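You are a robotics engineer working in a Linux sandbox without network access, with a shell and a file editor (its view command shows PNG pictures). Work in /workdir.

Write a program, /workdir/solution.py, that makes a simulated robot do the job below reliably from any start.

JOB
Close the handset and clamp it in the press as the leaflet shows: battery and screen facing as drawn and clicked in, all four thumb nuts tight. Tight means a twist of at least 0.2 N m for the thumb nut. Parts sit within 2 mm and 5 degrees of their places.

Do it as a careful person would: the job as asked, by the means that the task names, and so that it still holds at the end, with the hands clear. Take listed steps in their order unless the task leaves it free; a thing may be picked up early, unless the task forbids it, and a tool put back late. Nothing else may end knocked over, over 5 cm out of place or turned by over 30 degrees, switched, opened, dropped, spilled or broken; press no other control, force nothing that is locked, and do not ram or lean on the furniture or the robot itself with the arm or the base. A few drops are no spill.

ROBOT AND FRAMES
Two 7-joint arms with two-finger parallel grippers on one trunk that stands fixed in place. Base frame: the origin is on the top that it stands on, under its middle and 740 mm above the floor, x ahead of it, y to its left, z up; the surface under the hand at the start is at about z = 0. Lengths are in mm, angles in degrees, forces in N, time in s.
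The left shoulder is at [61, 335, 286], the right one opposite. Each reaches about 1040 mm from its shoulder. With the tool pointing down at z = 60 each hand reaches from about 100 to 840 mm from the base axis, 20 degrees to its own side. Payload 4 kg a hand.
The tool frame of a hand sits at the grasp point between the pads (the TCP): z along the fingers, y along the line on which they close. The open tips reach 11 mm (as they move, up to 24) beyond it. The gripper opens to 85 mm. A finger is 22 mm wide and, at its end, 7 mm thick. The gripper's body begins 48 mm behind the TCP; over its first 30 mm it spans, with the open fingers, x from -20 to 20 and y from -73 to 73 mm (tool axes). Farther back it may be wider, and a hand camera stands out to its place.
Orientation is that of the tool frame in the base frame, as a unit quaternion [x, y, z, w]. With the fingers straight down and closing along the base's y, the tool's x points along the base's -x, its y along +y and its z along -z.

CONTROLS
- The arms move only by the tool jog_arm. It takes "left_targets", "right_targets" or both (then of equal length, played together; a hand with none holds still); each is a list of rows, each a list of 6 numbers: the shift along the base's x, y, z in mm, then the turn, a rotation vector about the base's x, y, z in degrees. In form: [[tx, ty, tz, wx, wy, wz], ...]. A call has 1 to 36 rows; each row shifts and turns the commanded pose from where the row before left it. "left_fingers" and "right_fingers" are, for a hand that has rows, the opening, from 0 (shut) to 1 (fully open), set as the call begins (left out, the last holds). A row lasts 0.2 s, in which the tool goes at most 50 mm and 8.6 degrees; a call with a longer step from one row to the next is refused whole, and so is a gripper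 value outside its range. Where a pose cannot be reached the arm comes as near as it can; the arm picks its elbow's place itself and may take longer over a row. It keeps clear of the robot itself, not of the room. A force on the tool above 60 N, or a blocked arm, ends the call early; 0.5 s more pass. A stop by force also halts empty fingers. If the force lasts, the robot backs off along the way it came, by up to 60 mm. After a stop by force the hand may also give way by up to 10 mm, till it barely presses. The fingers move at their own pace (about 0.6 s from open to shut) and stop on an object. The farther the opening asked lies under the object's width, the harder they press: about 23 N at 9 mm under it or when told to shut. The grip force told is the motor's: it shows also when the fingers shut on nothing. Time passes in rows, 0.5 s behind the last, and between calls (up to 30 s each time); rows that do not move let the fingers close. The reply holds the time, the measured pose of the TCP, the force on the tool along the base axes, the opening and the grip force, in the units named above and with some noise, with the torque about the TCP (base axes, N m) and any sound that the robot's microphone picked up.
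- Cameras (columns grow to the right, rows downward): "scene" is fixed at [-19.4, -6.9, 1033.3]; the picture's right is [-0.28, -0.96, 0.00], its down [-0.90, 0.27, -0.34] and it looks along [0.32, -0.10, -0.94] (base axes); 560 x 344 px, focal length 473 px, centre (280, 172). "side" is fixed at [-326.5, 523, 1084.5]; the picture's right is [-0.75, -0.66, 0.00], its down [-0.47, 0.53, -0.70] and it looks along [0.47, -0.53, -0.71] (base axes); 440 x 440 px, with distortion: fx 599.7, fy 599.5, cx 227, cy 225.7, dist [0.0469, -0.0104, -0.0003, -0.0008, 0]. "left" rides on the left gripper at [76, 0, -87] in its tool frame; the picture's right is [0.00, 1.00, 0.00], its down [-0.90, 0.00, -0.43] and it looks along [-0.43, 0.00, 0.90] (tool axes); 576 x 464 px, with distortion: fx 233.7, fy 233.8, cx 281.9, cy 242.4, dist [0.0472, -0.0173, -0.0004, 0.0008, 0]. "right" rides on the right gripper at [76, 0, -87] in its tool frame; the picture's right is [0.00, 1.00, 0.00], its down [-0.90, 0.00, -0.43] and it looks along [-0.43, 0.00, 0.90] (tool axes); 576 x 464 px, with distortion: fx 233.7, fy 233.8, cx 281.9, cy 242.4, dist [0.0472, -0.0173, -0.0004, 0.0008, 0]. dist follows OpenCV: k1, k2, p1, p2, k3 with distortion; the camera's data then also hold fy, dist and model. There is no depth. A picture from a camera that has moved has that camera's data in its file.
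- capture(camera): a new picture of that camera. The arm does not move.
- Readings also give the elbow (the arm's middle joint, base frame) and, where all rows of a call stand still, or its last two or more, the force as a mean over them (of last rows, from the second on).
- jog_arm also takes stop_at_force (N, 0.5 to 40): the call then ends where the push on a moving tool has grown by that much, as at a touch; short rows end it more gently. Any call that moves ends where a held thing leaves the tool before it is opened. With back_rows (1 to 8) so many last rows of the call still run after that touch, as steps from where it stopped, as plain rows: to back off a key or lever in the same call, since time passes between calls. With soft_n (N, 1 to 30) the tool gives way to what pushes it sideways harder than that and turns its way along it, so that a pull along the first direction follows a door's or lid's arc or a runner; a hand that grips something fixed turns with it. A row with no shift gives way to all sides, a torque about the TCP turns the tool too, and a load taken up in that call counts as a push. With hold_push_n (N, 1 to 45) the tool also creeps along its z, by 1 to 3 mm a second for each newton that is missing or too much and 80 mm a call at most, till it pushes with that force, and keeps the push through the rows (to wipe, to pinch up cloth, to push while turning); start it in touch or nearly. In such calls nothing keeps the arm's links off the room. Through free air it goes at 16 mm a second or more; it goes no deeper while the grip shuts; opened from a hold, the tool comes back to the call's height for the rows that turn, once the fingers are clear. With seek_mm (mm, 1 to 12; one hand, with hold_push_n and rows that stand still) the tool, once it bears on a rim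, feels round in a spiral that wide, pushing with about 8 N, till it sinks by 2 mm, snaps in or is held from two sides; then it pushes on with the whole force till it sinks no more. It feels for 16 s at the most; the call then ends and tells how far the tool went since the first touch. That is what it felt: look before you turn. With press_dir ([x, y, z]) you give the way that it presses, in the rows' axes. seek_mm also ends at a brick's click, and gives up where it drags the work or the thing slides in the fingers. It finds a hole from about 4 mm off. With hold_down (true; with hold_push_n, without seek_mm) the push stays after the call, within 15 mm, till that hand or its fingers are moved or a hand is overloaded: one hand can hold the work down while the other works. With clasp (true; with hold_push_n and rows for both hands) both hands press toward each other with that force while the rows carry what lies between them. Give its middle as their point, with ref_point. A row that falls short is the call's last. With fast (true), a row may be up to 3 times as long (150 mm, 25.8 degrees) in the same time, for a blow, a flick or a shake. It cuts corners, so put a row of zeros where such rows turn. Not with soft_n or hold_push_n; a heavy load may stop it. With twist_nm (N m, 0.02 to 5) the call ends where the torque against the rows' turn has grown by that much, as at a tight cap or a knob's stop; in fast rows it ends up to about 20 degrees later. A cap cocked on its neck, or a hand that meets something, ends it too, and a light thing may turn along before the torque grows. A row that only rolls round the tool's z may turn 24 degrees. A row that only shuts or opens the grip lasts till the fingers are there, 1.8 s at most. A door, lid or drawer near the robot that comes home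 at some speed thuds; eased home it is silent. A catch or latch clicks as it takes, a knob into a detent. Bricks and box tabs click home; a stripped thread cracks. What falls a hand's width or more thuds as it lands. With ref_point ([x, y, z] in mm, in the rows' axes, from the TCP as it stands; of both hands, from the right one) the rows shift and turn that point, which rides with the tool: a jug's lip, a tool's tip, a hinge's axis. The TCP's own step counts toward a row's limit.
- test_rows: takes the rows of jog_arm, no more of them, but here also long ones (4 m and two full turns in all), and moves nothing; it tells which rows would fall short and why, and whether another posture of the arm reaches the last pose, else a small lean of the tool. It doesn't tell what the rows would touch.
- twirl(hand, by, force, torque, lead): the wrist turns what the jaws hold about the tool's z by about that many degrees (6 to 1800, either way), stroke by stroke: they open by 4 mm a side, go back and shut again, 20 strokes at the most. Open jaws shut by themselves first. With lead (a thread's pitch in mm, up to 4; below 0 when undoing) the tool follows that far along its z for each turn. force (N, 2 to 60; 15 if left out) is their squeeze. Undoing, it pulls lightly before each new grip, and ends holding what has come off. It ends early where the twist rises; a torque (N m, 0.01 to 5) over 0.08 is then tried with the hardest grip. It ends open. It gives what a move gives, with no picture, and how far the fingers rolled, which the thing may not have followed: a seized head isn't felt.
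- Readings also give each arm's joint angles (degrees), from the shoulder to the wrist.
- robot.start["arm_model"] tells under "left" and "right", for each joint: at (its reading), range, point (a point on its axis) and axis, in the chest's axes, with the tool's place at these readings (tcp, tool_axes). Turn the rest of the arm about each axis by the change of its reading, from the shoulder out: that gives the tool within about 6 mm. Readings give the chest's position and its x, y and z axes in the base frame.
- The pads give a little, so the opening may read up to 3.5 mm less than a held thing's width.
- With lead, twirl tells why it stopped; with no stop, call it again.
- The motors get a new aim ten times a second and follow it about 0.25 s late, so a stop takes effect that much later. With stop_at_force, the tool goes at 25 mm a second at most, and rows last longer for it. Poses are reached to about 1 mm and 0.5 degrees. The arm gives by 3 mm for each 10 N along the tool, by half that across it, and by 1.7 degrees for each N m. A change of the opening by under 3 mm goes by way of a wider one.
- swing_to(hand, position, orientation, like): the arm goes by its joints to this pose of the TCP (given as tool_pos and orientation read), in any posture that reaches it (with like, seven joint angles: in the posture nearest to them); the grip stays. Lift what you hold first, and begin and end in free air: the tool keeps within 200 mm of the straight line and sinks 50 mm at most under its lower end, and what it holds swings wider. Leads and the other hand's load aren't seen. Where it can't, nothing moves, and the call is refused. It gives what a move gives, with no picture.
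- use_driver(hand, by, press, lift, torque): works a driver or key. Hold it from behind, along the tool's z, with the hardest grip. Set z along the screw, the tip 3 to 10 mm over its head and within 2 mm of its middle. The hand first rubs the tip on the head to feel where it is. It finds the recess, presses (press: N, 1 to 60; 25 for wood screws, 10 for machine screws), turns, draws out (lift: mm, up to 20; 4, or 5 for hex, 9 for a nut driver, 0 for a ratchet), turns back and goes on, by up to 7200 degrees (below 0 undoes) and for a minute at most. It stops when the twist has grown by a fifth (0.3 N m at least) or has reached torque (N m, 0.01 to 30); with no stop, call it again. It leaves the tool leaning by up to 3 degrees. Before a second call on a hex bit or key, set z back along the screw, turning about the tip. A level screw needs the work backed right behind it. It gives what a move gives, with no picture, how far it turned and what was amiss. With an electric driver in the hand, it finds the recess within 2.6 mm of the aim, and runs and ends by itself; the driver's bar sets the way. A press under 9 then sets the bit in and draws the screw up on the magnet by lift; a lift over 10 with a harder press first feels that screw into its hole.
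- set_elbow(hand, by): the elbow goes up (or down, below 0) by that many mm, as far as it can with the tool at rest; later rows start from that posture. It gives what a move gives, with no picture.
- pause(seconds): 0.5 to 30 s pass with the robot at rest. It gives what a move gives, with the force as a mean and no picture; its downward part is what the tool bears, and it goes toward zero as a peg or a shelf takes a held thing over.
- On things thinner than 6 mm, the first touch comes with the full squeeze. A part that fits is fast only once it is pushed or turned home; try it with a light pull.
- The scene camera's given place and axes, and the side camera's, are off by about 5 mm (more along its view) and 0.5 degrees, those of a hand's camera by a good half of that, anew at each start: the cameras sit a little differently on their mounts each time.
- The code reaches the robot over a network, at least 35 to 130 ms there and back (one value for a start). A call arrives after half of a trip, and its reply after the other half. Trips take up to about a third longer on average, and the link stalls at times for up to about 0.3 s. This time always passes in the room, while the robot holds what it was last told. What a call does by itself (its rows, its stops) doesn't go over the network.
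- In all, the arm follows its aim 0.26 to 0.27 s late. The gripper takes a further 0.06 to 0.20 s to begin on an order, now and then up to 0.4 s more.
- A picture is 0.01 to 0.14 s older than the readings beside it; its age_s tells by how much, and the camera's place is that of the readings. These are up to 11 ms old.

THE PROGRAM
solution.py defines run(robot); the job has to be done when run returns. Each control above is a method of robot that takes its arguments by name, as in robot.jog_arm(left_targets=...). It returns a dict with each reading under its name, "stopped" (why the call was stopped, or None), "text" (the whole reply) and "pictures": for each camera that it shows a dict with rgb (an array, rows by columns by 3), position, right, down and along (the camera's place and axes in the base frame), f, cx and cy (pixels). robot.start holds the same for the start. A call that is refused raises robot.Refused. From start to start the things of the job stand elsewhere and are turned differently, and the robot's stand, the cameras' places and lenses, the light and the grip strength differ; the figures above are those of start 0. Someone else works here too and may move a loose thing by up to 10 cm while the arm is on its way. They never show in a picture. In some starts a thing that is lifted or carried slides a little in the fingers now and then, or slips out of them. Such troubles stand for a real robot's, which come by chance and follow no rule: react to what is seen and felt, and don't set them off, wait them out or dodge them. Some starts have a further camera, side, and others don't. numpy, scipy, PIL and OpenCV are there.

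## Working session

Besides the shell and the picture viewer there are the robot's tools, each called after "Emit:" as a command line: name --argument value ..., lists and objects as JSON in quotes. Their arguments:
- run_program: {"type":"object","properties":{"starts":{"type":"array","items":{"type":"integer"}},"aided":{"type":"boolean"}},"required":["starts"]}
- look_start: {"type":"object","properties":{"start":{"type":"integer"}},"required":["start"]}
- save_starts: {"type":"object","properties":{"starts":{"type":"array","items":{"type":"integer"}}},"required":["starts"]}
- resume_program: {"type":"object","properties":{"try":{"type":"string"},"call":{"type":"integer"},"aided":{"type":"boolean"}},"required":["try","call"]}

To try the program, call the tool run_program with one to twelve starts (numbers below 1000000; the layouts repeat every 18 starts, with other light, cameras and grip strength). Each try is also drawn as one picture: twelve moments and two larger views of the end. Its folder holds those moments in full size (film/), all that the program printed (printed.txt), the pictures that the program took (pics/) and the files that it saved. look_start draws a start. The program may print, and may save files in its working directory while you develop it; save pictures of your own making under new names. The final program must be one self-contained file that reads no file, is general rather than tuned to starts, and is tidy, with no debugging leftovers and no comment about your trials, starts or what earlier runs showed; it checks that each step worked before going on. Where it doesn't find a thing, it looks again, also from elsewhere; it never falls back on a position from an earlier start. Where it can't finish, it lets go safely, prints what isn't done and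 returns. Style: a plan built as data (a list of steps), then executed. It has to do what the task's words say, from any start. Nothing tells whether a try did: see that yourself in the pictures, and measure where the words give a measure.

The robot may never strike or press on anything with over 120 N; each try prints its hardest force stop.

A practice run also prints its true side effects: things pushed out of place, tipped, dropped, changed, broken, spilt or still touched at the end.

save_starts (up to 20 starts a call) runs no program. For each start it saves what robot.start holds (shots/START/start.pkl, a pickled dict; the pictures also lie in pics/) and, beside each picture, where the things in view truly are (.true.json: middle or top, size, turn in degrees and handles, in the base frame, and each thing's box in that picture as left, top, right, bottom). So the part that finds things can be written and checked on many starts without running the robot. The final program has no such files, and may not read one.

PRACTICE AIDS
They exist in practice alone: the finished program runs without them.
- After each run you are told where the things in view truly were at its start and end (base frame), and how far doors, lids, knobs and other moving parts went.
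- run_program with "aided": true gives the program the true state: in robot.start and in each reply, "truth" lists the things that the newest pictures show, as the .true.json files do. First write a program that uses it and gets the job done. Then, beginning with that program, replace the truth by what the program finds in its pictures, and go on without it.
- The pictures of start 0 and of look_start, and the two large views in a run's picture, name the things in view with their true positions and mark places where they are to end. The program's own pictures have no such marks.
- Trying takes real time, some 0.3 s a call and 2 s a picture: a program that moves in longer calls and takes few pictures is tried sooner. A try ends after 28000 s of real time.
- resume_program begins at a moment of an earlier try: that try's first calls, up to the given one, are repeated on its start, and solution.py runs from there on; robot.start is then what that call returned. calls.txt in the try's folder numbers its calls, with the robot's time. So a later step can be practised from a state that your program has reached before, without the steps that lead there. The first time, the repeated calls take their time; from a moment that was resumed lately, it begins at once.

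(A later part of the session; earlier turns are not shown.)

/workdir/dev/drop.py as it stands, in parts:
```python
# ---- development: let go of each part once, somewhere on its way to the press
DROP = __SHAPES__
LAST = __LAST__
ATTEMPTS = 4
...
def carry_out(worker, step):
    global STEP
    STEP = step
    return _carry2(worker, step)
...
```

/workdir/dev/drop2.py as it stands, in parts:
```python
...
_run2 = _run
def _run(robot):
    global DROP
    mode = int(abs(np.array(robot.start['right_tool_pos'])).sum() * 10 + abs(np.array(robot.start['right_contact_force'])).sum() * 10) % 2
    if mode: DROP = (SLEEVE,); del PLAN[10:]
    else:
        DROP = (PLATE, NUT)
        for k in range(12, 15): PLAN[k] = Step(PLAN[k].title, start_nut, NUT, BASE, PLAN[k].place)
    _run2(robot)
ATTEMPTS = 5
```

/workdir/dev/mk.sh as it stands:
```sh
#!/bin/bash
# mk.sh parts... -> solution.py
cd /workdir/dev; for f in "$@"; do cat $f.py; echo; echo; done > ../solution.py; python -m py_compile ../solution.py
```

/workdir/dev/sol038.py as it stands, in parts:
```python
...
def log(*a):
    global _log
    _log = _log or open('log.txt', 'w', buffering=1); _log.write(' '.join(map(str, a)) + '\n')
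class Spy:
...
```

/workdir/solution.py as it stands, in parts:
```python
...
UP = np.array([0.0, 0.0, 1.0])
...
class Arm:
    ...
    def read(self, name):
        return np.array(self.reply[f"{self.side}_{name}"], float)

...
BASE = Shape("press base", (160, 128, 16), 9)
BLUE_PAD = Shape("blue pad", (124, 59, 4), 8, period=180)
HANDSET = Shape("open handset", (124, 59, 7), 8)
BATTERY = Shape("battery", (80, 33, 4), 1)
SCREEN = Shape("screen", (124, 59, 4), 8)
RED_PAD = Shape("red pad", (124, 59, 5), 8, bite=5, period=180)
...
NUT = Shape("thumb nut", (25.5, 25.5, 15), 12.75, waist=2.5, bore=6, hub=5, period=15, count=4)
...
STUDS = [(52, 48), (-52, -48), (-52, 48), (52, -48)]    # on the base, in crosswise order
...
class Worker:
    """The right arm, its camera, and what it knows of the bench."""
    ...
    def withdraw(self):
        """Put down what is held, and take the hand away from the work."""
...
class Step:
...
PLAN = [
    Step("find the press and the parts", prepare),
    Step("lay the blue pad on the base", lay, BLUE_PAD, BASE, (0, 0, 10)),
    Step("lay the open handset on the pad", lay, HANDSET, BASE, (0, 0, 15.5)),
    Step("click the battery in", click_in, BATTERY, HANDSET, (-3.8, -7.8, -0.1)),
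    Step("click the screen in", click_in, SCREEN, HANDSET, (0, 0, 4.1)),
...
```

```bash
cd /workdir/dev; cp ../solution.py sol045_clean.py
python - <<'E'
s=open('drop.py').read().replace('__SHAPES__','()').replace('__LAST__','6')
s+='''
def _run(robot):
    global DROP
    rng = np.random.default_rng(int(abs(np.array(robot.start['right_tool_pos'])).sum() * 10 + abs(np.array(robot.start['right_contact_force'])).sum() * 1000))
    flats = [BLUE_PAD, HANDSET, BATTERY, SCREEN, RED_PAD]
    DROP = tuple(flats[i] for i in rng.permutation(5)[:2]) + (NUT,)
    log('DROPS', [s.name for s in DROP])
    w = Worker(robot)
    for step in PLAN:
        if not carry_out(w, step):
            log('FAILED', step.title); w.withdraw(); return
    for stud in STUDS[:3]:
        if not carry_out(w, Step('start nut', start_nut, NUT, BASE, (*stud, 42.5), 0.08)):
            log('FAILED nut'); break
    w.withdraw(); log('END')
_get = Spy.__getattr__
def _limited(s, name):
    if time.time() - s.t0 > 62 * 60: log('TIME UP'); raise KeyboardInterrupt
    return _get(s, name)
Spy.__getattr__ = _limited
_run3 = run
def run(robot):
    try: _run3(robot)
    except KeyboardInterrupt: pass
ATTEMPTS = 5
'''
open('drop3.py','w').write(s)
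E
./mk.sh a_core b_parts c_see d_job dbg truth spy drop3; ls /workdir/runs | tail -20; ls -la --time-style=full-iso /workdir/runs/044* | head -30; df -h /workdir | tail -1
```

```text
042_start65
042_start66
042_start67
042_start68
042_start69
042_start70
042_start71
043_start63
044_start100
044_start101
044_start102
044_start103
044_start104
044_start105
044_start106
044_start107
044_start108
044_start109
044_start110
044_start111
/workdir/runs/044_start100:
total 1668
drwxr-xr-x   4 agent agent    4096 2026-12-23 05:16:10.167595726 +0000 .
drwxr-xr-x 147 agent agent    4096 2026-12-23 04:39:15.895502332 +0000 ..
-rw-r--r--   1 agent agent   11477 1970-01-01 00:00:00.000000000 +0000 calls.txt
drwxr-xr-x   2 agent agent    4096 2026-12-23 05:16:09.427595695 +0000 film
-rw-r--r--   1 agent agent 1585005 1970-01-01 00:00:00.000000000 +0000 film.png
drwxr-xr-x   2 agent agent   12288 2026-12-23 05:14:30.367128929 +0000 pics
-rw-r--r--   1 agent agent      97 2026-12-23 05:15:02.379592867 +0000 printed.txt
-rw-r--r--   1 agent agent   79538 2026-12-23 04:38:48.091042194 +0000 solution.py

/workdir/runs/044_start101:
total 1700
drwxr-xr-x   4 agent agent    4096 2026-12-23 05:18:45.403602274 +0000 .
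drwxr-xr-x 147 agent agent    4096 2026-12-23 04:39:15.895502332 +0000 ..
-rw-r--r--   1 agent agent   10774 1970-01-01 00:00:00.000000000 +0000 calls.txt
drwxr-xr-x   2 agent agent    4096 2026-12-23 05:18:45.127602262 +0000 film
-rw-r--r--   1 agent agent 1616417 1970-01-01 00:00:00.000000000 +0000 film.png
drwxr-xr-x   2 agent agent   12288 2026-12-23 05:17:01.083076559 +0000 pics
-rw-r--r--   1 agent agent      35 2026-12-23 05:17:35.820469205 +0000 printed.txt
-rw-r--r--   1 agent agent   79538 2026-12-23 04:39:15.909053271 +0000 solution.py

/workdir/runs/044_start102:
total 1576
drwxr-xr-x   4 agent agent    4096 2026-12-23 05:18:18.811601152 +0000 .
drwxr-xr-x 147 agent agent    4096 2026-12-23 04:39:15.895502332 +0000 ..
-rw-r--r--   1 agent agent   11553 1970-01-01 00:00:00.000000000 +0000 calls.txt
drwxr-xr-x   2 agent agent    4096 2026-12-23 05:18:18.207601126 +0000 film
-rw-r--r--   1 agent agent 1488445 1970-01-01 00:00:00.000000000 +0000 film.png
drwxr-xr-x   2 agent agent   12288 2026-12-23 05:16:34.157263830 +0000 pics
/dev/vda        252G  9.8G   72G  13% /
```

Emit:
run_program --starts '[72,73,74,75,76,77,78,79,80,81,82,83]' --aided true

```text
start 72: the program crashed; ended at 741 s after 448 calls; force stops 0; side effects: none; picture: runs/045_start72/film.png
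truly, at the start (base frame, mm): press base middle [345.0, -105.0, 25.0], turned -90.0 degrees; blue silicone pad middle [278.0, 20.0, 16.0], turned -87.0 degrees; red silicone pad middle [420.0, 118.0, 17.0], turned -87.0 degrees; open handset middle [425.0, 28.0, 17.0], turned -87.0 degrees; press plate middle [403.0, -300.0, 22.0], turned -99.0 degrees; stop sleeve middle [262.0, -195.0, 15.0], turned -117.0 degrees; stop sleeve middle [194.0, -283.0, 7.0], turned 82.0 degrees; stop sleeve middle [286.0, -304.0, 15.0], turned 47.0 degrees; stop sleeve middle [447.0, -417.0, 10.0], turned -161.0 degrees; long battery middle [342.0, 188.0, 16.0], turned -87.0 degrees; new screen middle [273.0, 110.0, 16.0], turned -87.0 degrees; thumb nut middle [225.0, -401.0, 13.0], turned 144.0 degrees; thumb nut middle [106.0, -137.0, 8.0], turned -44.0 degrees; thumb nut middle [169.0, -84.0, 8.0], turned 9.0 degrees; thumb nut middle [147.0, -311.0, 8.0], turned 63.0 degrees; parts board middle [353.0, -295.0, 3.0], turned -90.0 degrees
truly, at the end (base frame, mm): press base middle [345.0, -105.0, 25.0], turned -90.0 degrees; blue silicone pad middle [345.0, -105.0, 18.0], turned -90.0 degrees; red silicone pad middle [345.0, -104.0, 33.0], turned -90.0 degrees; open handset middle [345.0, -105.0, 23.0], turned -90.0 degrees; press plate middle [403.0, -300.0, 22.0], turned -99.0 degrees; stop sleeve middle [262.0, -195.0, 15.0], turned -117.0 degrees; stop sleeve middle [194.0, -283.0, 7.0], turned 82.0 degrees; stop sleeve middle [286.0, -304.0, 15.0], turned 47.0 degrees; stop sleeve middle [447.0, -417.0, 10.0], turned -161.0 degrees; long battery middle [341.0, -113.0, 24.0], turned -90.0 degrees; new screen middle [345.0, -105.0, 28.0], turned -90.0 degrees; thumb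 nut middle [225.0, -401.0, 13.0], turned 144.0 degrees; thumb nut middle [106.0, -137.0, 8.0], turned -44.0 degrees; thumb nut middle [169.0, -84.0, 8.0], turned 9.0 degrees; thumb nut middle [147.0, -311.0, 8.0], turned 63.0 degrees; parts board middle [353.0, -295.0, 3.0], turned -90.0 degrees
Traceback (most recent call last):
  File "solution.py", line 1806, in run
    try: _run3(robot)
         ~~~~~^^^^^^^
  File "solution.py", line 1748, in run
    try: _run(SPY)
         ~~~~^^^^^
  File "solution.py", line 1796, in _run
    if not carry_out(w, Step('start nut', start_nut, NUT, BASE, (*stud, 42.5), 0.08)):
           ~~~~~~~~~^^^^^^^^^^^^^^^^^^^^^^^^^^^^^^^^^^^^^^^^^^^^^^^^^^^^^^^^^^^^^^^^^
  File "solution.py", line 1782, in carry_out
    return _carry2(worker, step)
  File "solution.py", line 1738, in carry_out
    pickle.dump(dump_state(worker, step), open('state%03d.pkl' % SPY.n, 'wb'))
                ~~~~~~~~~~^^^^^^^^^^^^^^
  File "solution.py", line 1742, in dump_state
    return dict(step=step and PLAN.index(step), base=P(w.base), seated={k: P(p) for k, p in w.seated.items()}, loose=[P(p) for p in w.loose], spots=[P(p) for p in w.spots], stands={k.name: p for k, p in w.stands.items()}, fallen=[s.name for s in w.fallen], fell_at=w.fell_at, setbacks=w.setbacks, held=P(w.held), grip=w.grip, mount=w.mount.error)
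                              ~~~~~~~~~~^^^^^^
ValueError: Step(title='start nut', action=<function start_nut at 0x7fd0a53d2ac0>, shape=Shape(name='thumb nut', size=(25.5, 25.5, 15), corner=12.75, bite=6, waist=2.5, bore=6, hub=5, period=15, count=4), on=Shape(name='press base', size=(160, 128, 16), corner=9, bite=6, waist=0, bore=0, hub=0, period=360, count=1), place=(52, 48, 42.5), torque=0.08) is not in list

start 73: the program crashed; ended at 465 s after 304 calls; force stops 0; side effects: none; picture: runs/045_start73/film.png
truly, at the start (base frame, mm): press base middle [295.0, -155.0, 25.0], turned -90.0 degrees; blue silicone pad middle [140.0, -23.0, 16.0], turned -89.0 degrees; red silicone pad middle [285.0, 70.0, 17.0], turned -89.0 degrees; open handset middle [287.0, -20.0, 17.0], turned -89.0 degrees; press plate middle [357.0, -336.0, 22.0], turned -109.0 degrees; stop sleeve middle [129.0, -162.0, 10.0], turned 15.0 degrees; stop sleeve middle [221.0, -403.0, 15.0], turned 93.0 degrees; stop sleeve middle [3.0, -433.0, 10.0], turned -37.0 degrees; stop sleeve middle [80.0, -445.0, 10.0], turned -30.0 degrees; long battery middle [210.0, 144.0, 16.0], turned -89.0 degrees; new screen middle [138.0, 67.0, 16.0], turned -89.0 degrees; thumb nut middle [196.0, -306.0, 13.0], turned 46.0 degrees; thumb nut middle [119.0, -200.0, 8.0], turned 176.0 degrees; thumb nut middle [417.0, -179.0, 8.0], turned -142.0 degrees; thumb nut middle [364.0, -465.0, 8.0], turned 108.0 degrees; leaflet middle [564.0, -155.0, 133.0], turned -90.0 degrees
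truly, at the end (base frame, mm): press base middle [295.0, -155.0, 25.0], turned -90.0 degrees; blue silicone pad middle [295.0, -155.0, 18.0], turned -90.0 degrees; red silicone pad middle [295.0, -155.0, 33.0], turned -90.0 degrees; open handset middle [295.0, -155.0, 23.0], turned -90.0 degrees; press plate middle [357.0, -336.0, 22.0], turned -109.0 degrees; stop sleeve middle [129.0, -162.0, 10.0], turned 15.0 degrees; stop sleeve middle [221.0, -403.0, 15.0], turned 93.0 degrees; stop sleeve middle [3.0, -433.0, 10.0], turned -37.0 degrees; stop sleeve middle [80.0, -445.0, 10.0], turned -30.0 degrees; long battery middle [291.0, -163.0, 24.0], turned -90.0 degrees; new screen middle [295.0, -155.0, 28.0], turned -90.0 degrees; thumb nut middle [196.0, -306.0, 13.0], turned 46.0 degrees; thumb nut middle [119.0, -200.0, 8.0], turned 176.0 degrees; thumb nut middle [417.0, -179.0, 8.0], turned -142.0 degrees; thumb nut middle [364.0, -465.0, 8.0], turned 108.0 degrees; parts board middle [303.0, -345.0, 3.0], turned -90.0 degrees
Traceback (most recent call last):
  File "solution.py", line 1806, in run
    try: _run3(robot)
         ~~~~~^^^^^^^
  File "solution.py", line 1748, in run
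    try: _run(SPY)
         ~~~~^^^^^
  File "solution.py", line 1796, in _run
    if not carry_out(w, Step('start nut', start_nut, NUT, BASE, (*stud, 42.5), 0.08)):
           ~~~~~~~~~^^^^^^^^^^^^^^^^^^^^^^^^^^^^^^^^^^^^^^^^^^^^^^^^^^^^^^^^^^^^^^^^^
  File "solution.py", line 1782, in carry_out
    return _carry2(worker, step)
  File "solution.py", line 1738, in carry_out
    pickle.dump(dump_state(worker, step), open('state%03d.pkl' % SPY.n, 'wb'))
                ~~~~~~~~~~^^^^^^^^^^^^^^
  File "solution.py", line 1742, in dump_state
    return dict(step=step and PLAN.index(step), base=P(w.base), seated={k: P(p) for k, p in w.seated.items()}, loose=[P(p) for p in w.loose], spots=[P(p) for p in w.spots], stands={k.name: p for k, p in w.stands.items()}, fallen=[s.name for s in w.fallen], fell_at=w.fell_at, setbacks=w.setbacks, held=P(w.held), grip=w.grip, mount=w.mount.error)
                              ~~~~~~~~~~^^^^^^
ValueError: Step(title='start nut', action=<function start_nut at 0x7f1394076ac0>, shape=Shape(name='thumb nut', size=(25.5, 25.5, 15), corner=12.75, bite=6, waist=2.5, bore=6, hub=5, period=15, count=4), on=Shape(name='press base', size=(160, 128, 16), corner=9, bite=6, waist=0, bore=0, hub=0, period=360, count=1), place=(52, 48, 42.5), torque=0.08) is not in list

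start 74: the program crashed; ended at 511 s after 349 calls; force stops 0; side effects: none; picture: runs/045_start74/film.png
truly, at the start (base frame, mm): press base middle [345.0, -105.0, 25.0], turned -90.0 degrees; blue silicone pad middle [280.0, 15.0, 16.0], turned -90.0 degrees; red silicone pad middle [427.0, 105.0, 17.0], turned -90.0 degrees; open handset middle [427.0, 15.0, 17.0], turned -90.0 degrees; press plate middle [423.0, -290.0, 22.0], turned -90.0 degrees; stop sleeve middle [465.0, -101.0, 10.0], turned -85.0 degrees; stop sleeve middle [345.0, -384.0, 15.0], turned -23.0 degrees; stop sleeve middle [188.0, -134.0, 10.0], turned 162.0 degrees; stop sleeve middle [231.0, -89.0, 10.0], turned 86.0 degrees; long battery middle [353.0, 180.0, 16.0], turned -90.0 degrees; new screen middle [280.0, 105.0, 16.0], turned -90.0 degrees; thumb nut middle [152.0, -236.0, 8.0], turned 83.0 degrees; thumb nut middle [117.0, -103.0, 8.0], turned -161.0 degrees; thumb nut middle [185.0, -82.0, 8.0], turned 17.0 degrees; thumb nut middle [240.0, -293.0, 13.0], turned -108.0 degrees; parts board middle [353.0, -295.0, 3.0], turned -90.0 degrees
truly, at the end (base frame, mm): press base middle [345.0, -105.0, 25.0], turned -90.0 degrees; blue silicone pad middle [345.0, -105.0, 18.0], turned -90.0 degrees; red silicone pad middle [346.0, -105.0, 33.0], turned -90.0 degrees; open handset middle [345.0, -105.0, 23.0], turned -90.0 degrees; press plate middle [423.0, -290.0, 22.0], turned -90.0 degrees; stop sleeve middle [465.0, -101.0, 10.0], turned -85.0 degrees; stop sleeve middle [345.0, -384.0, 15.0], turned -23.0 degrees; stop sleeve middle [188.0, -134.0, 10.0], turned 162.0 degrees; stop sleeve middle [231.0, -89.0, 10.0], turned 86.0 degrees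; long battery middle [341.0, -113.0, 24.0], turned -90.0 degrees; new screen middle [345.0, -105.0, 28.0], turned -90.0 degrees; thumb nut middle [152.0, -236.0, 8.0], turned 83.0 degrees; thumb nut middle [117.0, -103.0, 8.0], turned -161.0 degrees; thumb nut middle [185.0, -82.0, 8.0], turned 17.0 degrees; thumb nut middle [240.0, -293.0, 13.0], turned -108.0 degrees; parts board middle [353.0, -295.0, 3.0], turned -90.0 degrees
Traceback (most recent call last):
  File "solution.py", line 1806, in run
    try: _run3(robot)
         ~~~~~^^^^^^^
  File "solution.py", line 1748, in run
    try: _run(SPY)
         ~~~~^^^^^
  File "solution.py", line 1796, in _run
    if not carry_out(w, Step('start nut', start_nut, NUT, BASE, (*stud, 42.5), 0.08)):
           ~~~~~~~~~^^^^^^^^^^^^^^^^^^^^^^^^^^^^^^^^^^^^^^^^^^^^^^^^^^^^^^^^^^^^^^^^^
  File "solution.py", line 1782, in carry_out
    return _carry2(worker, step)
  File "solution.py", line 1738, in carry_out
    pickle.dump(dump_state(worker, step), open('state%03d.pkl' % SPY.n, 'wb'))
                ~~~~~~~~~~^^^^^^^^^^^^^^
  File "solution.py", line 1742, in dump_state
    return dict(step=step and PLAN.index(step), base=P(w.base), seated={k: P(p) for k, p in w.seated.items()}, loose=[P(p) for p in w.loose], spots=[P(p) for p in w.spots], stands={k.name: p for k, p in w.stands.items()}, fallen=[s.name for s in w.fallen], fell_at=w.fell_at, setbacks=w.setbacks, held=P(w.held), grip=w.grip, mount=w.mount.error)
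                              ~~~~~~~~~~^^^^^^
ValueError: Step(title='start nut', action=<function start_nut at 0x7f63080eeac0>, shape=Shape(name='thumb nut', size=(25.5, 25.5, 15), corner=12.75, bite=6, waist=2.5, bore=6, hub=5, period=15, count=4), on=Shape(name='press base', size=(160, 128, 16), corner=9, bite=6, waist=0, bore=0, hub=0, period=360, count=1), place=(52, 48, 42.5), torque=0.08) is not in list

start 75: the program ran to its end; ended at 898 s after 557 calls; force stops 0; side effects: none; picture: runs/045_start75/film.png
truly, at the start (base frame, mm): press base middle [345.0, -105.0, 25.0], turned -90.0 degrees; blue silicone pad middle [280.0, 15.0, 16.0], turned -90.0 degrees; red silicone pad middle [427.0, 105.0, 17.0], turned -90.0 degrees; open handset middle [427.0, 15.0, 17.0], turned -90.0 degrees; press plate middle [423.0, -290.0, 22.0], turned -90.0 degrees; stop sleeve middle [309.0, -389.0, 15.0], turned -144.0 degrees; stop sleeve middle [194.0, -69.0, 10.0], turned 126.0 degrees; stop sleeve middle [108.0, -162.0, 10.0], turned 37.0 degrees; stop sleeve middle [155.0, -233.0, 10.0], turned 50.0 degrees; long battery middle [353.0, 180.0, 16.0], turned -90.0 degrees; new screen middle [280.0, 105.0, 16.0], turned -90.0 degrees; thumb nut middle [136.0, -87.0, 8.0], turned 127.0 degrees; thumb nut middle [481.0, -135.0, 8.0], turned -51.0 degrees; thumb nut middle [265.0, -414.0, 10.0], turned 17.0 degrees; thumb nut middle [90.0, -207.0, 8.0], turned 116.0 degrees; leaflet middle [614.0, -105.0, 133.0], turned -90.0 degrees
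truly, at the end (base frame, mm): press base middle [345.0, -105.0, 25.0], turned -90.0 degrees; blue silicone pad middle [345.0, -105.0, 18.0], turned -90.0 degrees; red silicone pad middle [427.0, 105.0, 17.0], turned -90.0 degrees; open handset middle [345.0, -105.0, 23.0], turned -90.0 degrees; press plate middle [423.0, -290.0, 22.0], turned -90.0 degrees; stop sleeve middle [309.0, -389.0, 15.0], turned -144.0 degrees; stop sleeve middle [194.0, -69.0, 10.0], turned 126.0 degrees; stop sleeve middle [108.0, -162.0, 10.0], turned 37.0 degrees; stop sleeve middle [155.0, -233.0, 10.0], turned 50.0 degrees; long battery middle [341.0, -113.0, 24.0], turned -90.0 degrees; new screen middle [345.0, -105.0, 29.0], turned -90.0 degrees; thumb nut middle [136.0, -87.0, 8.0], turned 127.0 degrees; thumb nut middle [481.0, -135.0, 8.0], turned -51.0 degrees; thumb nut middle [265.0, -414.0, 10.0], turned 17.0 degrees; thumb nut middle [90.0, -207.0, 8.0], turned 116.0 degrees; grey cloth tray middle [350.0, -640.0, 15.0], turned -90.0 degrees

start 76: the program crashed; ended at 613 s after 395 calls; force stops 0; side effects: none; picture: runs/045_start76/film.png
truly, at the start (base frame, mm): press base middle [345.0, -105.0, 25.0], turned -90.0 degrees; blue silicone pad middle [239.0, 31.0, 16.0], turned -89.0 degrees; red silicone pad middle [384.0, 123.0, 17.0], turned -89.0 degrees; open handset middle [386.0, 33.0, 17.0], turned -89.0 degrees; press plate middle [423.0, -290.0, 22.0], turned -90.0 degrees; stop sleeve middle [187.0, -47.0, 10.0], turned -109.0 degrees; stop sleeve middle [218.0, -87.0, 10.0], turned -148.0 degrees; stop sleeve middle [184.0, -322.0, 10.0], turned 92.0 degrees; stop sleeve middle [114.0, -391.0, 10.0], turned -77.0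 degrees; long battery middle [309.0, 197.0, 16.0], turned -89.0 degrees; new screen middle [237.0, 121.0, 16.0], turned -89.0 degrees; thumb nut middle [304.0, -343.0, 13.0], turned -162.0 degrees; thumb nut middle [101.0, -176.0, 8.0], turned -21.0 degrees; thumb nut middle [296.0, -284.0, 13.0], turned -8.0 degrees; thumb nut middle [110.0, -115.0, 8.0], turned -92.0 degrees; leaflet middle [614.0, -105.0, 133.0], turned -90.0 degrees
truly, at the end (base frame, mm): press base middle [345.0, -105.0, 25.0], turned -90.0 degrees; blue silicone pad middle [345.0, -105.0, 18.0], turned -90.0 degrees; red silicone pad middle [345.0, -105.0, 32.0], turned -90.0 degrees; open handset middle [345.0, -105.0, 23.0], turned -90.0 degrees; press plate middle [423.0, -290.0, 22.0], turned -90.0 degrees; stop sleeve middle [187.0, -47.0, 10.0], turned -109.0 degrees; stop sleeve middle [218.0, -87.0, 10.0], turned -148.0 degrees; stop sleeve middle [184.0, -322.0, 10.0], turned 92.0 degrees; stop sleeve middle [114.0, -391.0, 10.0], turned -77.0 degrees; long battery middle [341.0, -113.0, 24.0], turned -90.0 degrees; new screen middle [345.0, -105.0, 28.0], turned -90.0 degrees; thumb nut middle [304.0, -343.0, 13.0], turned -162.0 degrees; thumb nut middle [101.0, -176.0, 8.0], turned -21.0 degrees; thumb nut middle [296.0, -284.0, 13.0], turned -8.0 degrees; thumb nut middle [110.0, -115.0, 8.0], turned -92.0 degrees; parts board middle [353.0, -295.0, 3.0], turned -90.0 degrees
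Traceback (most recent call last):
  File "solution.py", line 1806, in run
    try: _run3(robot)
         ~~~~~^^^^^^^
  File "solution.py", line 1748, in run
    try: _run(SPY)
         ~~~~^^^^^
  File "solution.py", line 1796, in _run
    if not carry_out(w, Step('start nut', start_nut, NUT, BASE, (*stud, 42.5), 0.08)):
           ~~~~~~~~~^^^^^^^^^^^^^^^^^^^^^^^^^^^^^^^^^^^^^^^^^^^^^^^^^^^^^^^^^^^^^^^^^
  File "solution.py", line 1782, in carry_out
    return _carry2(worker, step)
  File "solution.py", line 1738, in carry_out
    pickle.dump(dump_state(worker, step), open('state%03d.pkl' % SPY.n, 'wb'))
                ~~~~~~~~~~^^^^^^^^^^^^^^
  File "solution.py", line 1742, in dump_state
    return dict(step=step and PLAN.index(step), base=P(w.base), seated={k: P(p) for k, p in w.seated.items()}, loose=[P(p) for p in w.loose], spots=[P(p) for p in w.spots], stands={k.name: p for k, p in w.stands.items()}, fallen=[s.name for s in w.fallen], fell_at=w.fell_at, setbacks=w.setbacks, held=P(w.held), grip=w.grip, mount=w.mount.error)
                              ~~~~~~~~~~^^^^^^
ValueError: Step(title='start nut', action=<function start_nut at 0x7f5a86902ac0>, shape=Shape(name='thumb nut', size=(25.5, 25.5, 15), corner=12.75, bite=6, waist=2.5, bore=6, hub=5, period=15, count=4), on=Shape(name='press base', size=(160, 128, 16), corner=9, bite=6, waist=0, bore=0, hub=0, period=360, count=1), place=(52, 48, 42.5), torque=0.08) is not in list

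start 77: the program ran to its end; ended at 962 s after 553 calls; force stops 0; side effects: none; picture: runs/045_start77/film.png
truly, at the start (base frame, mm): press base middle [295.0, -55.0, 25.0], turned -90.0 degrees; blue silicone pad middle [226.0, 69.0, 16.0], turned -88.0 degrees; red silicone pad middle [371.0, 163.0, 17.0], turned -88.0 degrees; open handset middle [373.0, 73.0, 17.0], turned -88.0 degrees; press plate middle [373.0, -240.0, 22.0], turned -90.0 degrees; stop sleeve middle [98.0, -16.0, 10.0], turned -14.0 degrees; stop sleeve middle [408.0, -85.0, 10.0], turned -61.0 degrees; stop sleeve middle [161.0, -13.0, 10.0], turned -117.0 degrees; stop sleeve middle [195.0, -273.0, 15.0], turned 61.0 degrees; long battery middle [295.0, 236.0, 16.0], turned -88.0 degrees; new screen middle [224.0, 159.0, 16.0], turned -88.0 degrees; thumb nut middle [21.0, -216.0, 8.0], turned -57.0 degrees; thumb nut middle [109.0, -118.0, 8.0], turned 86.0 degrees; thumb nut middle [109.0, -239.0, 8.0], turned -14.0 degrees; thumb nut middle [252.0, -253.0, 13.0], turned 84.0 degrees; leaflet middle [564.0, -55.0, 133.0], turned -90.0 degrees
truly, at the end (base frame, mm): press base middle [295.0, -55.0, 25.0], turned -90.0 degrees; blue silicone pad middle [295.0, -55.0, 18.0], turned -90.0 degrees; red silicone pad middle [371.0, 163.0, 17.0], turned -88.0 degrees; open handset middle [295.0, -55.0, 23.0], turned -90.0 degrees; press plate middle [373.0, -240.0, 22.0], turned -90.0 degrees; stop sleeve middle [98.0, -16.0, 10.0], turned -14.0 degrees; stop sleeve middle [408.0, -85.0, 10.0], turned -61.0 degrees; stop sleeve middle [161.0, -13.0, 10.0], turned -117.0 degrees; stop sleeve middle [195.0, -273.0, 15.0], turned 61.0 degrees; long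 battery middle [291.0, -64.0, 24.0], turned -90.0 degrees; new screen middle [275.0, 19.0, 23.0], turned -93.0 degrees; thumb nut middle [21.0, -216.0, 8.0], turned -57.0 degrees; thumb nut middle [109.0, -118.0, 8.0], turned 86.0 degrees; thumb nut middle [109.0, -239.0, 8.0], turned -14.0 degrees; thumb nut middle [252.0, -253.0, 13.0], turned 84.0 degrees; grey cloth tray middle [300.0, -590.0, 15.0], turned -90.0 degrees

start 78: the program ran to its end; ended at 821 s after 492 calls; force stops 0; side effects: none; picture: runs/045_start78/film.png
truly, at the start (base frame, mm): press base middle [295.0, -105.0, 25.0], turned -90.0 degrees; blue silicone pad middle [230.0, 15.0, 16.0], turned -90.0 degrees; red silicone pad middle [377.0, 105.0, 17.0], turned -90.0 degrees; open handset middle [377.0, 15.0, 17.0], turned -90.0 degrees; press plate middle [373.0, -290.0, 22.0], turned -90.0 degrees; stop sleeve middle [50.0, -52.0, 10.0], turned 142.0 degrees; stop sleeve middle [412.0, -373.0, 15.0], turned -28.0 degrees; stop sleeve middle [159.0, -103.0, 10.0], turned 167.0 degrees; stop sleeve middle [327.0, -387.0, 15.0], turned -56.0 degrees; long battery middle [303.0, 180.0, 16.0], turned -90.0 degrees; new screen middle [230.0, 105.0, 16.0], turned -90.0 degrees; thumb nut middle [109.0, -201.0, 8.0], turned -159.0 degrees; thumb nut middle [83.0, -132.0, 8.0], turned -138.0 degrees; thumb nut middle [193.0, -237.0, 13.0], turned -34.0 degrees; thumb nut middle [118.0, -48.0, 8.0], turned 135.0 degrees; leaflet middle [567.0, -108.0, 133.0], turned -90.0 degrees
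truly, at the end (base frame, mm): press base middle [295.0, -105.0, 25.0], turned -90.0 degrees; blue silicone pad middle [295.0, -105.0, 18.0], turned -90.0 degrees; red silicone pad middle [366.0, 69.0, 14.0], turned -91.0 degrees; open handset middle [295.0, -105.0, 23.0], turned -90.0 degrees; press plate middle [373.0, -290.0, 22.0], turned -90.0 degrees; stop sleeve middle [50.0, -52.0, 10.0], turned 142.0 degrees; stop sleeve middle [412.0, -373.0, 15.0], turned -28.0 degrees; stop sleeve middle [159.0, -103.0, 10.0], turned 167.0 degrees; stop sleeve middle [327.0, -387.0, 15.0], turned -56.0 degrees; long battery middle [291.0, -113.0, 24.0], turned -90.0 degrees; new screen middle [295.0, -105.0, 28.0], turned -90.0 degrees; thumb nut middle [109.0, -201.0, 8.0], turned -159.0 degrees; thumb nut middle [83.0, -132.0, 8.0], turned -138.0 degrees; thumb nut middle [193.0, -237.0, 13.0], turned -34.0 degrees; thumb nut middle [118.0, -48.0, 8.0], turned 135.0 degrees; grey cloth tray middle [300.0, -640.0, 15.0], turned -90.0 degrees

start 79: the program crashed; ended at 447 s after 293 calls; force stops 0; side effects: none; picture: runs/045_start79/film.png
truly, at the start (base frame, mm): press base middle [345.0, -405.0, 25.0], turned -90.0 degrees; blue silicone pad middle [266.0, -275.0, 16.0], turned -89.0 degrees; red silicone pad middle [412.0, -183.0, 17.0], turned -89.0 degrees; open handset middle [413.0, -273.0, 17.0], turned -89.0 degrees; press plate middle [423.0, -590.0, 22.0], turned -90.0 degrees; stop sleeve middle [464.0, -383.0, 10.0], turned 91.0 degrees; stop sleeve middle [148.0, -615.0, 10.0], turned 27.0 degrees; stop sleeve middle [178.0, -344.0, 10.0], turned -5.0 degrees; stop sleeve middle [392.0, -683.0, 15.0], turned 116.0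 degrees; long battery middle [337.0, -109.0, 16.0], turned -89.0 degrees; new screen middle [265.0, -185.0, 16.0], turned -89.0 degrees; thumb nut middle [86.0, -688.0, 8.0], turned -174.0 degrees; thumb nut middle [222.0, -673.0, 13.0], turned 114.0 degrees; thumb nut middle [293.0, -560.0, 13.0], turned 93.0 degrees; thumb nut middle [177.0, -459.0, 8.0], turned 25.0 degrees; leaflet middle [574.0, 170.0, 133.0], turned -90.0 degrees
truly, at the end (base frame, mm): press base middle [345.0, -405.0, 25.0], turned -90.0 degrees; blue silicone pad middle [345.0, -405.0, 18.0], turned -90.0 degrees; red silicone pad middle [345.0, -405.0, 32.0], turned -90.0 degrees; open handset middle [345.0, -405.0, 23.0], turned -90.0 degrees; press plate middle [423.0, -590.0, 22.0], turned -90.0 degrees; stop sleeve middle [464.0, -383.0, 10.0], turned 91.0 degrees; stop sleeve middle [148.0, -615.0, 10.0], turned 27.0 degrees; stop sleeve middle [178.0, -344.0, 10.0], turned -5.0 degrees; stop sleeve middle [392.0, -683.0, 15.0], turned 116.0 degrees; long battery middle [341.0, -414.0, 24.0], turned -90.0 degrees; new screen middle [345.0, -405.0, 28.0], turned -90.0 degrees; thumb nut middle [86.0, -688.0, 8.0], turned -174.0 degrees; thumb nut middle [222.0, -673.0, 13.0], turned 114.0 degrees; thumb nut middle [293.0, -560.0, 13.0], turned 93.0 degrees; thumb nut middle [177.0, -459.0, 8.0], turned 25.0 degrees; parts board middle [353.0, -595.0, 3.0], turned -90.0 degrees
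Traceback (most recent call last):
  File "solution.py", line 1806, in run
    try: _run3(robot)
         ~~~~~^^^^^^^
  File "solution.py", line 1748, in run
    try: _run(SPY)
         ~~~~^^^^^
  File "solution.py", line 1796, in _run
    if not carry_out(w, Step('start nut', start_nut, NUT, BASE, (*stud, 42.5), 0.08)):
           ~~~~~~~~~^^^^^^^^^^^^^^^^^^^^^^^^^^^^^^^^^^^^^^^^^^^^^^^^^^^^^^^^^^^^^^^^^
  File "solution.py", line 1782, in carry_out
    return _carry2(worker, step)
  File "solution.py", line 1738, in carry_out
    pickle.dump(dump_state(worker, step), open('state%03d.pkl' % SPY.n, 'wb'))
                ~~~~~~~~~~^^^^^^^^^^^^^^
  File "solution.py", line 1742, in dump_state
    return dict(step=step and PLAN.index(step), base=P(w.base), seated={k: P(p) for k, p in w.seated.items()}, loose=[P(p) for p in w.loose], spots=[P(p) for p in w.spots], stands={k.name: p for k, p in w.stands.items()}, fallen=[s.name for s in w.fallen], fell_at=w.fell_at, setbacks=w.setbacks, held=P(w.held), grip=w.grip, mount=w.mount.error)
                              ~~~~~~~~~~^^^^^^
ValueError: Step(title='start nut', action=<function start_nut at 0x7ff5f7202ac0>, shape=Shape(name='thumb nut', size=(25.5, 25.5, 15), corner=12.75, bite=6, waist=2.5, bore=6, hub=5, period=15, count=4), on=Shape(name='press base', size=(160, 128, 16), corner=9, bite=6, waist=0, bore=0, hub=0, period=360, count=1), place=(52, 48, 42.5), torque=0.08) is not in list

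start 80: the program ran to its end; ended at 604 s after 340 calls; force stops 0; side effects: none; picture: runs/045_start80/film.png
truly, at the start (base frame, mm): press base middle [345.0, -55.0, 25.0], turned -90.0 degrees; blue silicone pad middle [253.0, 91.0, 16.0], turned -93.0 degrees; red silicone pad middle [405.0, 173.0, 17.0], turned -93.0 degrees; open handset middle [400.0, 83.0, 17.0], turned -93.0 degrees; press plate middle [370.0, -206.0, 22.0], turned 77.0 degrees; stop sleeve middle [98.0, -241.0, 10.0], turned -19.0 degrees; stop sleeve middle [367.0, -329.0, 15.0], turned -114.0 degrees; stop sleeve middle [145.0, -186.0, 10.0], turned -32.0 degrees; stop sleeve middle [108.0, -198.0, 10.0], turned -123.0 degrees; long battery middle [336.0, 252.0, 16.0], turned -93.0 degrees; new screen middle [259.0, 181.0, 16.0], turned -93.0 degrees; thumb nut middle [485.0, -133.0, 13.0], turned 114.0 degrees; thumb nut middle [260.0, -244.0, 13.0], turned -174.0 degrees; thumb nut middle [480.0, -9.0, 8.0], turned 100.0 degrees; thumb nut middle [171.0, -93.0, 8.0], turned 27.0 degrees; parts board middle [331.0, 159.0, 7.0], turned -93.0 degrees
truly, at the end (base frame, mm): press base middle [345.0, -55.0, 25.0], turned -90.0 degrees; blue silicone pad middle [345.0, -55.0, 18.0], turned -90.0 degrees; red silicone pad middle [406.0, 175.0, 17.0], turned -93.0 degrees; open handset middle [368.0, 18.0, 23.0], turned -85.0 degrees; press plate middle [370.0, -206.0, 22.0], turned 77.0 degrees; stop sleeve middle [98.0, -241.0, 10.0], turned -19.0 degrees; stop sleeve middle [367.0, -329.0, 15.0], turned -114.0 degrees; stop sleeve middle [145.0, -186.0, 10.0], turned -32.0 degrees; stop sleeve middle [108.0, -198.0, 10.0], turned -123.0 degrees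; long battery middle [336.0, 253.0, 16.0], turned -93.0 degrees; new screen middle [259.0, 182.0, 16.0], turned -93.0 degrees; thumb nut middle [485.0, -133.0, 13.0], turned 114.0 degrees; thumb nut middle [260.0, -244.0, 13.0], turned -174.0 degrees; thumb nut middle [480.0, -9.0, 8.0], turned 100.0 degrees; thumb nut middle [171.0, -93.0, 8.0], turned 27.0 degrees; grey cloth tray middle [350.0, -590.0, 15.0], turned -90.0 degrees

start 81: the program crashed; ended at 662 s after 443 calls; force stops 0; side effects: none; picture: runs/045_start81/film.png
truly, at the start (base frame, mm): press base middle [295.0, -55.0, 25.0], turned -90.0 degrees; blue silicone pad middle [206.0, 69.0, 16.0], turned -89.0 degrees; red silicone pad middle [351.0, 162.0, 17.0], turned -89.0 degrees; open handset middle [353.0, 72.0, 17.0], turned -89.0 degrees; press plate middle [373.0, -240.0, 22.0], turned -90.0 degrees; stop sleeve middle [437.0, -16.0, 10.0], turned -161.0 degrees; stop sleeve middle [432.0, -138.0, 15.0], turned 107.0 degrees; stop sleeve middle [269.0, -227.0, 15.0], turned 69.0 degrees; stop sleeve middle [21.0, -255.0, 10.0], turned -77.0 degrees; long battery middle [275.0, 235.0, 16.0], turned -89.0 degrees; new screen middle [204.0, 159.0, 16.0], turned -89.0 degrees; thumb nut middle [419.0, -73.0, 8.0], turned -12.0 degrees; thumb nut middle [176.0, -91.0, 8.0], turned -89.0 degrees; thumb nut middle [94.0, -149.0, 8.0], turned 176.0 degrees; thumb nut middle [128.0, -52.0, 8.0], turned 150.0 degrees; leaflet middle [564.0, -55.0, 133.0], turned -90.0 degrees
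truly, at the end (base frame, mm): press base middle [295.0, -55.0, 25.0], turned -90.0 degrees; blue silicone pad middle [295.0, -55.0, 18.0], turned -90.0 degrees; red silicone pad middle [295.0, -55.0, 32.0], turned -90.0 degrees; open handset middle [295.0, -55.0, 23.0], turned -90.0 degrees; press plate middle [373.0, -240.0, 22.0], turned -90.0 degrees; stop sleeve middle [437.0, -16.0, 10.0], turned -161.0 degrees; stop sleeve middle [432.0, -138.0, 15.0], turned 107.0 degrees; stop sleeve middle [269.0, -227.0, 15.0], turned 69.0 degrees; stop sleeve middle [21.0, -255.0, 10.0], turned -77.0 degrees; long battery middle [291.0, -63.0, 24.0], turned -90.0 degrees; new screen middle [295.0, -55.0, 28.0], turned -90.0 degrees; thumb nut middle [419.0, -73.0, 8.0], turned -12.0 degrees; thumb nut middle [176.0, -91.0, 8.0], turned -89.0 degrees; thumb nut middle [94.0, -149.0, 8.0], turned 176.0 degrees; thumb nut middle [128.0, -52.0, 8.0], turned 150.0 degrees; parts board middle [303.0, -245.0, 3.0], turned -90.0 degrees
Traceback (most recent call last):
  File "solution.py", line 1806, in run
    try: _run3(robot)
         ~~~~~^^^^^^^
  File "solution.py", line 1748, in run
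    try: _run(SPY)
         ~~~~^^^^^
  File "solution.py", line 1796, in _run
    if not carry_out(w, Step('start nut', start_nut, NUT, BASE, (*stud, 42.5), 0.08)):
           ~~~~~~~~~^^^^^^^^^^^^^^^^^^^^^^^^^^^^^^^^^^^^^^^^^^^^^^^^^^^^^^^^^^^^^^^^^
  File "solution.py", line 1782, in carry_out
    return _carry2(worker, step)
  File "solution.py", line 1738, in carry_out
    pickle.dump(dump_state(worker, step), open('state%03d.pkl' % SPY.n, 'wb'))
                ~~~~~~~~~~^^^^^^^^^^^^^^
  File "solution.py", line 1742, in dump_state
    return dict(step=step and PLAN.index(step), base=P(w.base), seated={k: P(p) for k, p in w.seated.items()}, loose=[P(p) for p in w.loose], spots=[P(p) for p in w.spots], stands={k.name: p for k, p in w.stands.items()}, fallen=[s.name for s in w.fallen], fell_at=w.fell_at, setbacks=w.setbacks, held=P(w.held), grip=w.grip, mount=w.mount.error)
                              ~~~~~~~~~~^^^^^^
ValueError: Step(title='start nut', action=<function start_nut at 0x7f6c10292ac0>, shape=Shape(name='thumb nut', size=(25.5, 25.5, 15), corner=12.75, bite=6, waist=2.5, bore=6, hub=5, period=15, count=4), on=Shape(name='press base', size=(160, 128, 16), corner=9, bite=6, waist=0, bore=0, hub=0, period=360, count=1), place=(52, 48, 42.5), torque=0.08) is not in list

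start 82: the program ran to its end; ended at 805 s after 431 calls; force stops 0; side effects: none; picture: runs/045_start82/film.png
truly, at the start (base frame, mm): press base middle [345.0, -55.0, 25.0], turned -90.0 degrees; blue silicone pad middle [280.0, 65.0, 16.0], turned -90.0 degrees; red silicone pad middle [427.0, 155.0, 17.0], turned -90.0 degrees; open handset middle [427.0, 65.0, 17.0], turned -90.0 degrees; press plate middle [423.0, -240.0, 22.0], turned -90.0 degrees; stop sleeve middle [268.0, -214.0, 15.0], turned -164.0 degrees; stop sleeve middle [193.0, -94.0, 10.0], turned 41.0 degrees; stop sleeve middle [161.0, -57.0, 10.0], turned -142.0 degrees; stop sleeve middle [304.0, -260.0, 15.0], turned 113.0 degrees; long battery middle [353.0, 230.0, 16.0], turned -90.0 degrees; new screen middle [280.0, 155.0, 16.0], turned -90.0 degrees; thumb nut middle [475.0, -58.0, 8.0], turned 71.0 degrees; thumb nut middle [119.0, 39.0, 8.0], turned 62.0 degrees; thumb nut middle [256.0, -154.0, 13.0], turned 88.0 degrees; thumb nut middle [353.0, -336.0, 13.0], turned -125.0 degrees; leaflet middle [614.0, -55.0, 133.0], turned -90.0 degrees
truly, at the end (base frame, mm): press base middle [345.0, -55.0, 25.0], turned -90.0 degrees; blue silicone pad middle [345.0, -55.0, 18.0], turned -90.0 degrees; red silicone pad middle [427.0, 155.0, 17.0], turned -90.0 degrees; open handset middle [388.0, 8.0, 28.0], turned -90.0 degrees; press plate middle [423.0, -240.0, 22.0], turned -90.0 degrees; stop sleeve middle [268.0, -214.0, 15.0], turned -164.0 degrees; stop sleeve middle [193.0, -94.0, 10.0], turned 41.0 degrees; stop sleeve middle [161.0, -57.0, 10.0], turned -142.0 degrees; stop sleeve middle [304.0, -260.0, 15.0], turned 113.0 degrees; long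 battery middle [353.0, 230.0, 16.0], turned -90.0 degrees; new screen middle [280.0, 155.0, 16.0], turned -90.0 degrees; thumb nut middle [475.0, -58.0, 8.0], turned 71.0 degrees; thumb nut middle [119.0, 39.0, 8.0], turned 62.0 degrees; thumb nut middle [256.0, -154.0, 13.0], turned 88.0 degrees; thumb nut middle [353.0, -336.0, 13.0], turned -125.0 degrees; grey cloth tray middle [350.0, -590.0, 15.0], turned -90.0 degrees

start 83: the program crashed; ended at 614 s after 393 calls; force stops 0; side effects: none; picture: runs/045_start83/film.png
truly, at the start (base frame, mm): press base middle [345.0, -105.0, 25.0], turned -90.0 degrees; blue silicone pad middle [240.0, 23.0, 16.0], turned -90.0 degrees; red silicone pad middle [387.0, 112.0, 17.0], turned -90.0 degrees; open handset middle [387.0, 22.0, 17.0], turned -90.0 degrees; press plate middle [417.0, -354.0, 22.0], turned 28.0 degrees; stop sleeve middle [108.0, -168.0, 10.0], turned 142.0 degrees; stop sleeve middle [390.0, -226.0, 15.0], turned 57.0 degrees; stop sleeve middle [241.0, -195.0, 15.0], turned -75.0 degrees; stop sleeve middle [438.0, -201.0, 15.0], turned 88.0 degrees; long battery middle [314.0, 188.0, 16.0], turned -90.0 degrees; new screen middle [240.0, 113.0, 16.0], turned -90.0 degrees; thumb nut middle [211.0, -84.0, 8.0], turned -36.0 degrees; thumb nut middle [302.0, -379.0, 13.0], turned -82.0 degrees; thumb nut middle [202.0, -412.0, 10.0], turned -138.0 degrees; thumb nut middle [110.0, -220.0, 8.0], turned 70.0 degrees; parts board middle [353.0, -295.0, 3.0], turned -90.0 degrees
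truly, at the end (base frame, mm): press base middle [345.0, -105.0, 25.0], turned -90.0 degrees; blue silicone pad middle [345.0, -105.0, 18.0], turned -90.0 degrees; red silicone pad middle [346.0, -105.0, 33.0], turned -90.0 degrees; open handset middle [345.0, -105.0, 23.0], turned -90.0 degrees; press plate middle [417.0, -354.0, 22.0], turned 28.0 degrees; stop sleeve middle [108.0, -168.0, 10.0], turned 142.0 degrees; stop sleeve middle [390.0, -226.0, 15.0], turned 57.0 degrees; stop sleeve middle [241.0, -195.0, 15.0], turned -75.0 degrees; stop sleeve middle [438.0, -201.0, 15.0], turned 88.0 degrees; long battery middle [341.0, -113.0, 24.0], turned -90.0 degrees; new screen middle [345.0, -105.0, 28.0], turned -90.0 degrees; thumb nut middle [211.0, -84.0, 8.0], turned -36.0 degrees; thumb nut middle [302.0, -379.0, 13.0], turned -82.0 degrees; thumb nut middle [202.0, -412.0, 10.0], turned -138.0 degrees; thumb nut middle [110.0, -220.0, 8.0], turned 70.0 degrees; parts board middle [353.0, -295.0, 3.0], turned -90.0 degrees
Traceback (most recent call last):
  File "solution.py", line 1806, in run
    try: _run3(robot)
         ~~~~~^^^^^^^
  File "solution.py", line 1748, in run
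    try: _run(SPY)
         ~~~~^^^^^
  File "solution.py", line 1796, in _run
    if not carry_out(w, Step('start nut', start_nut, NUT, BASE, (*stud, 42.5), 0.08)):
           ~~~~~~~~~^^^^^^^^^^^^^^^^^^^^^^^^^^^^^^^^^^^^^^^^^^^^^^^^^^^^^^^^^^^^^^^^^
  File "solution.py", line 1782, in carry_out
    return _carry2(worker, step)
  File "solution.py", line 1738, in carry_out
    pickle.dump(dump_state(worker, step), open('state%03d.pkl' % SPY.n, 'wb'))
                ~~~~~~~~~~^^^^^^^^^^^^^^
  File "solution.py", line 1742, in dump_state
    return dict(step=step and PLAN.index(step), base=P(w.base), seated={k: P(p) for k, p in w.seated.items()}, loose=[P(p) for p in w.loose], spots=[P(p) for p in w.spots], stands={k.name: p for k, p in w.stands.items()}, fallen=[s.name for s in w.fallen], fell_at=w.fell_at, setbacks=w.setbacks, held=P(w.held), grip=w.grip, mount=w.mount.error)
                              ~~~~~~~~~~^^^^^^
ValueError: Step(title='start nut', action=<function start_nut at 0x7f8e9f976ac0>, shape=Shape(name='thumb nut', size=(25.5, 25.5, 15), corner=12.75, bite=6, waist=2.5, bore=6, hub=5, period=15, count=4), on=Shape(name='press base', size=(160, 128, 16), corner=9, bite=6, waist=0, bore=0, hub=0, period=360, count=1), place=(52, 48, 42.5), torque=0.08) is not in list
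```

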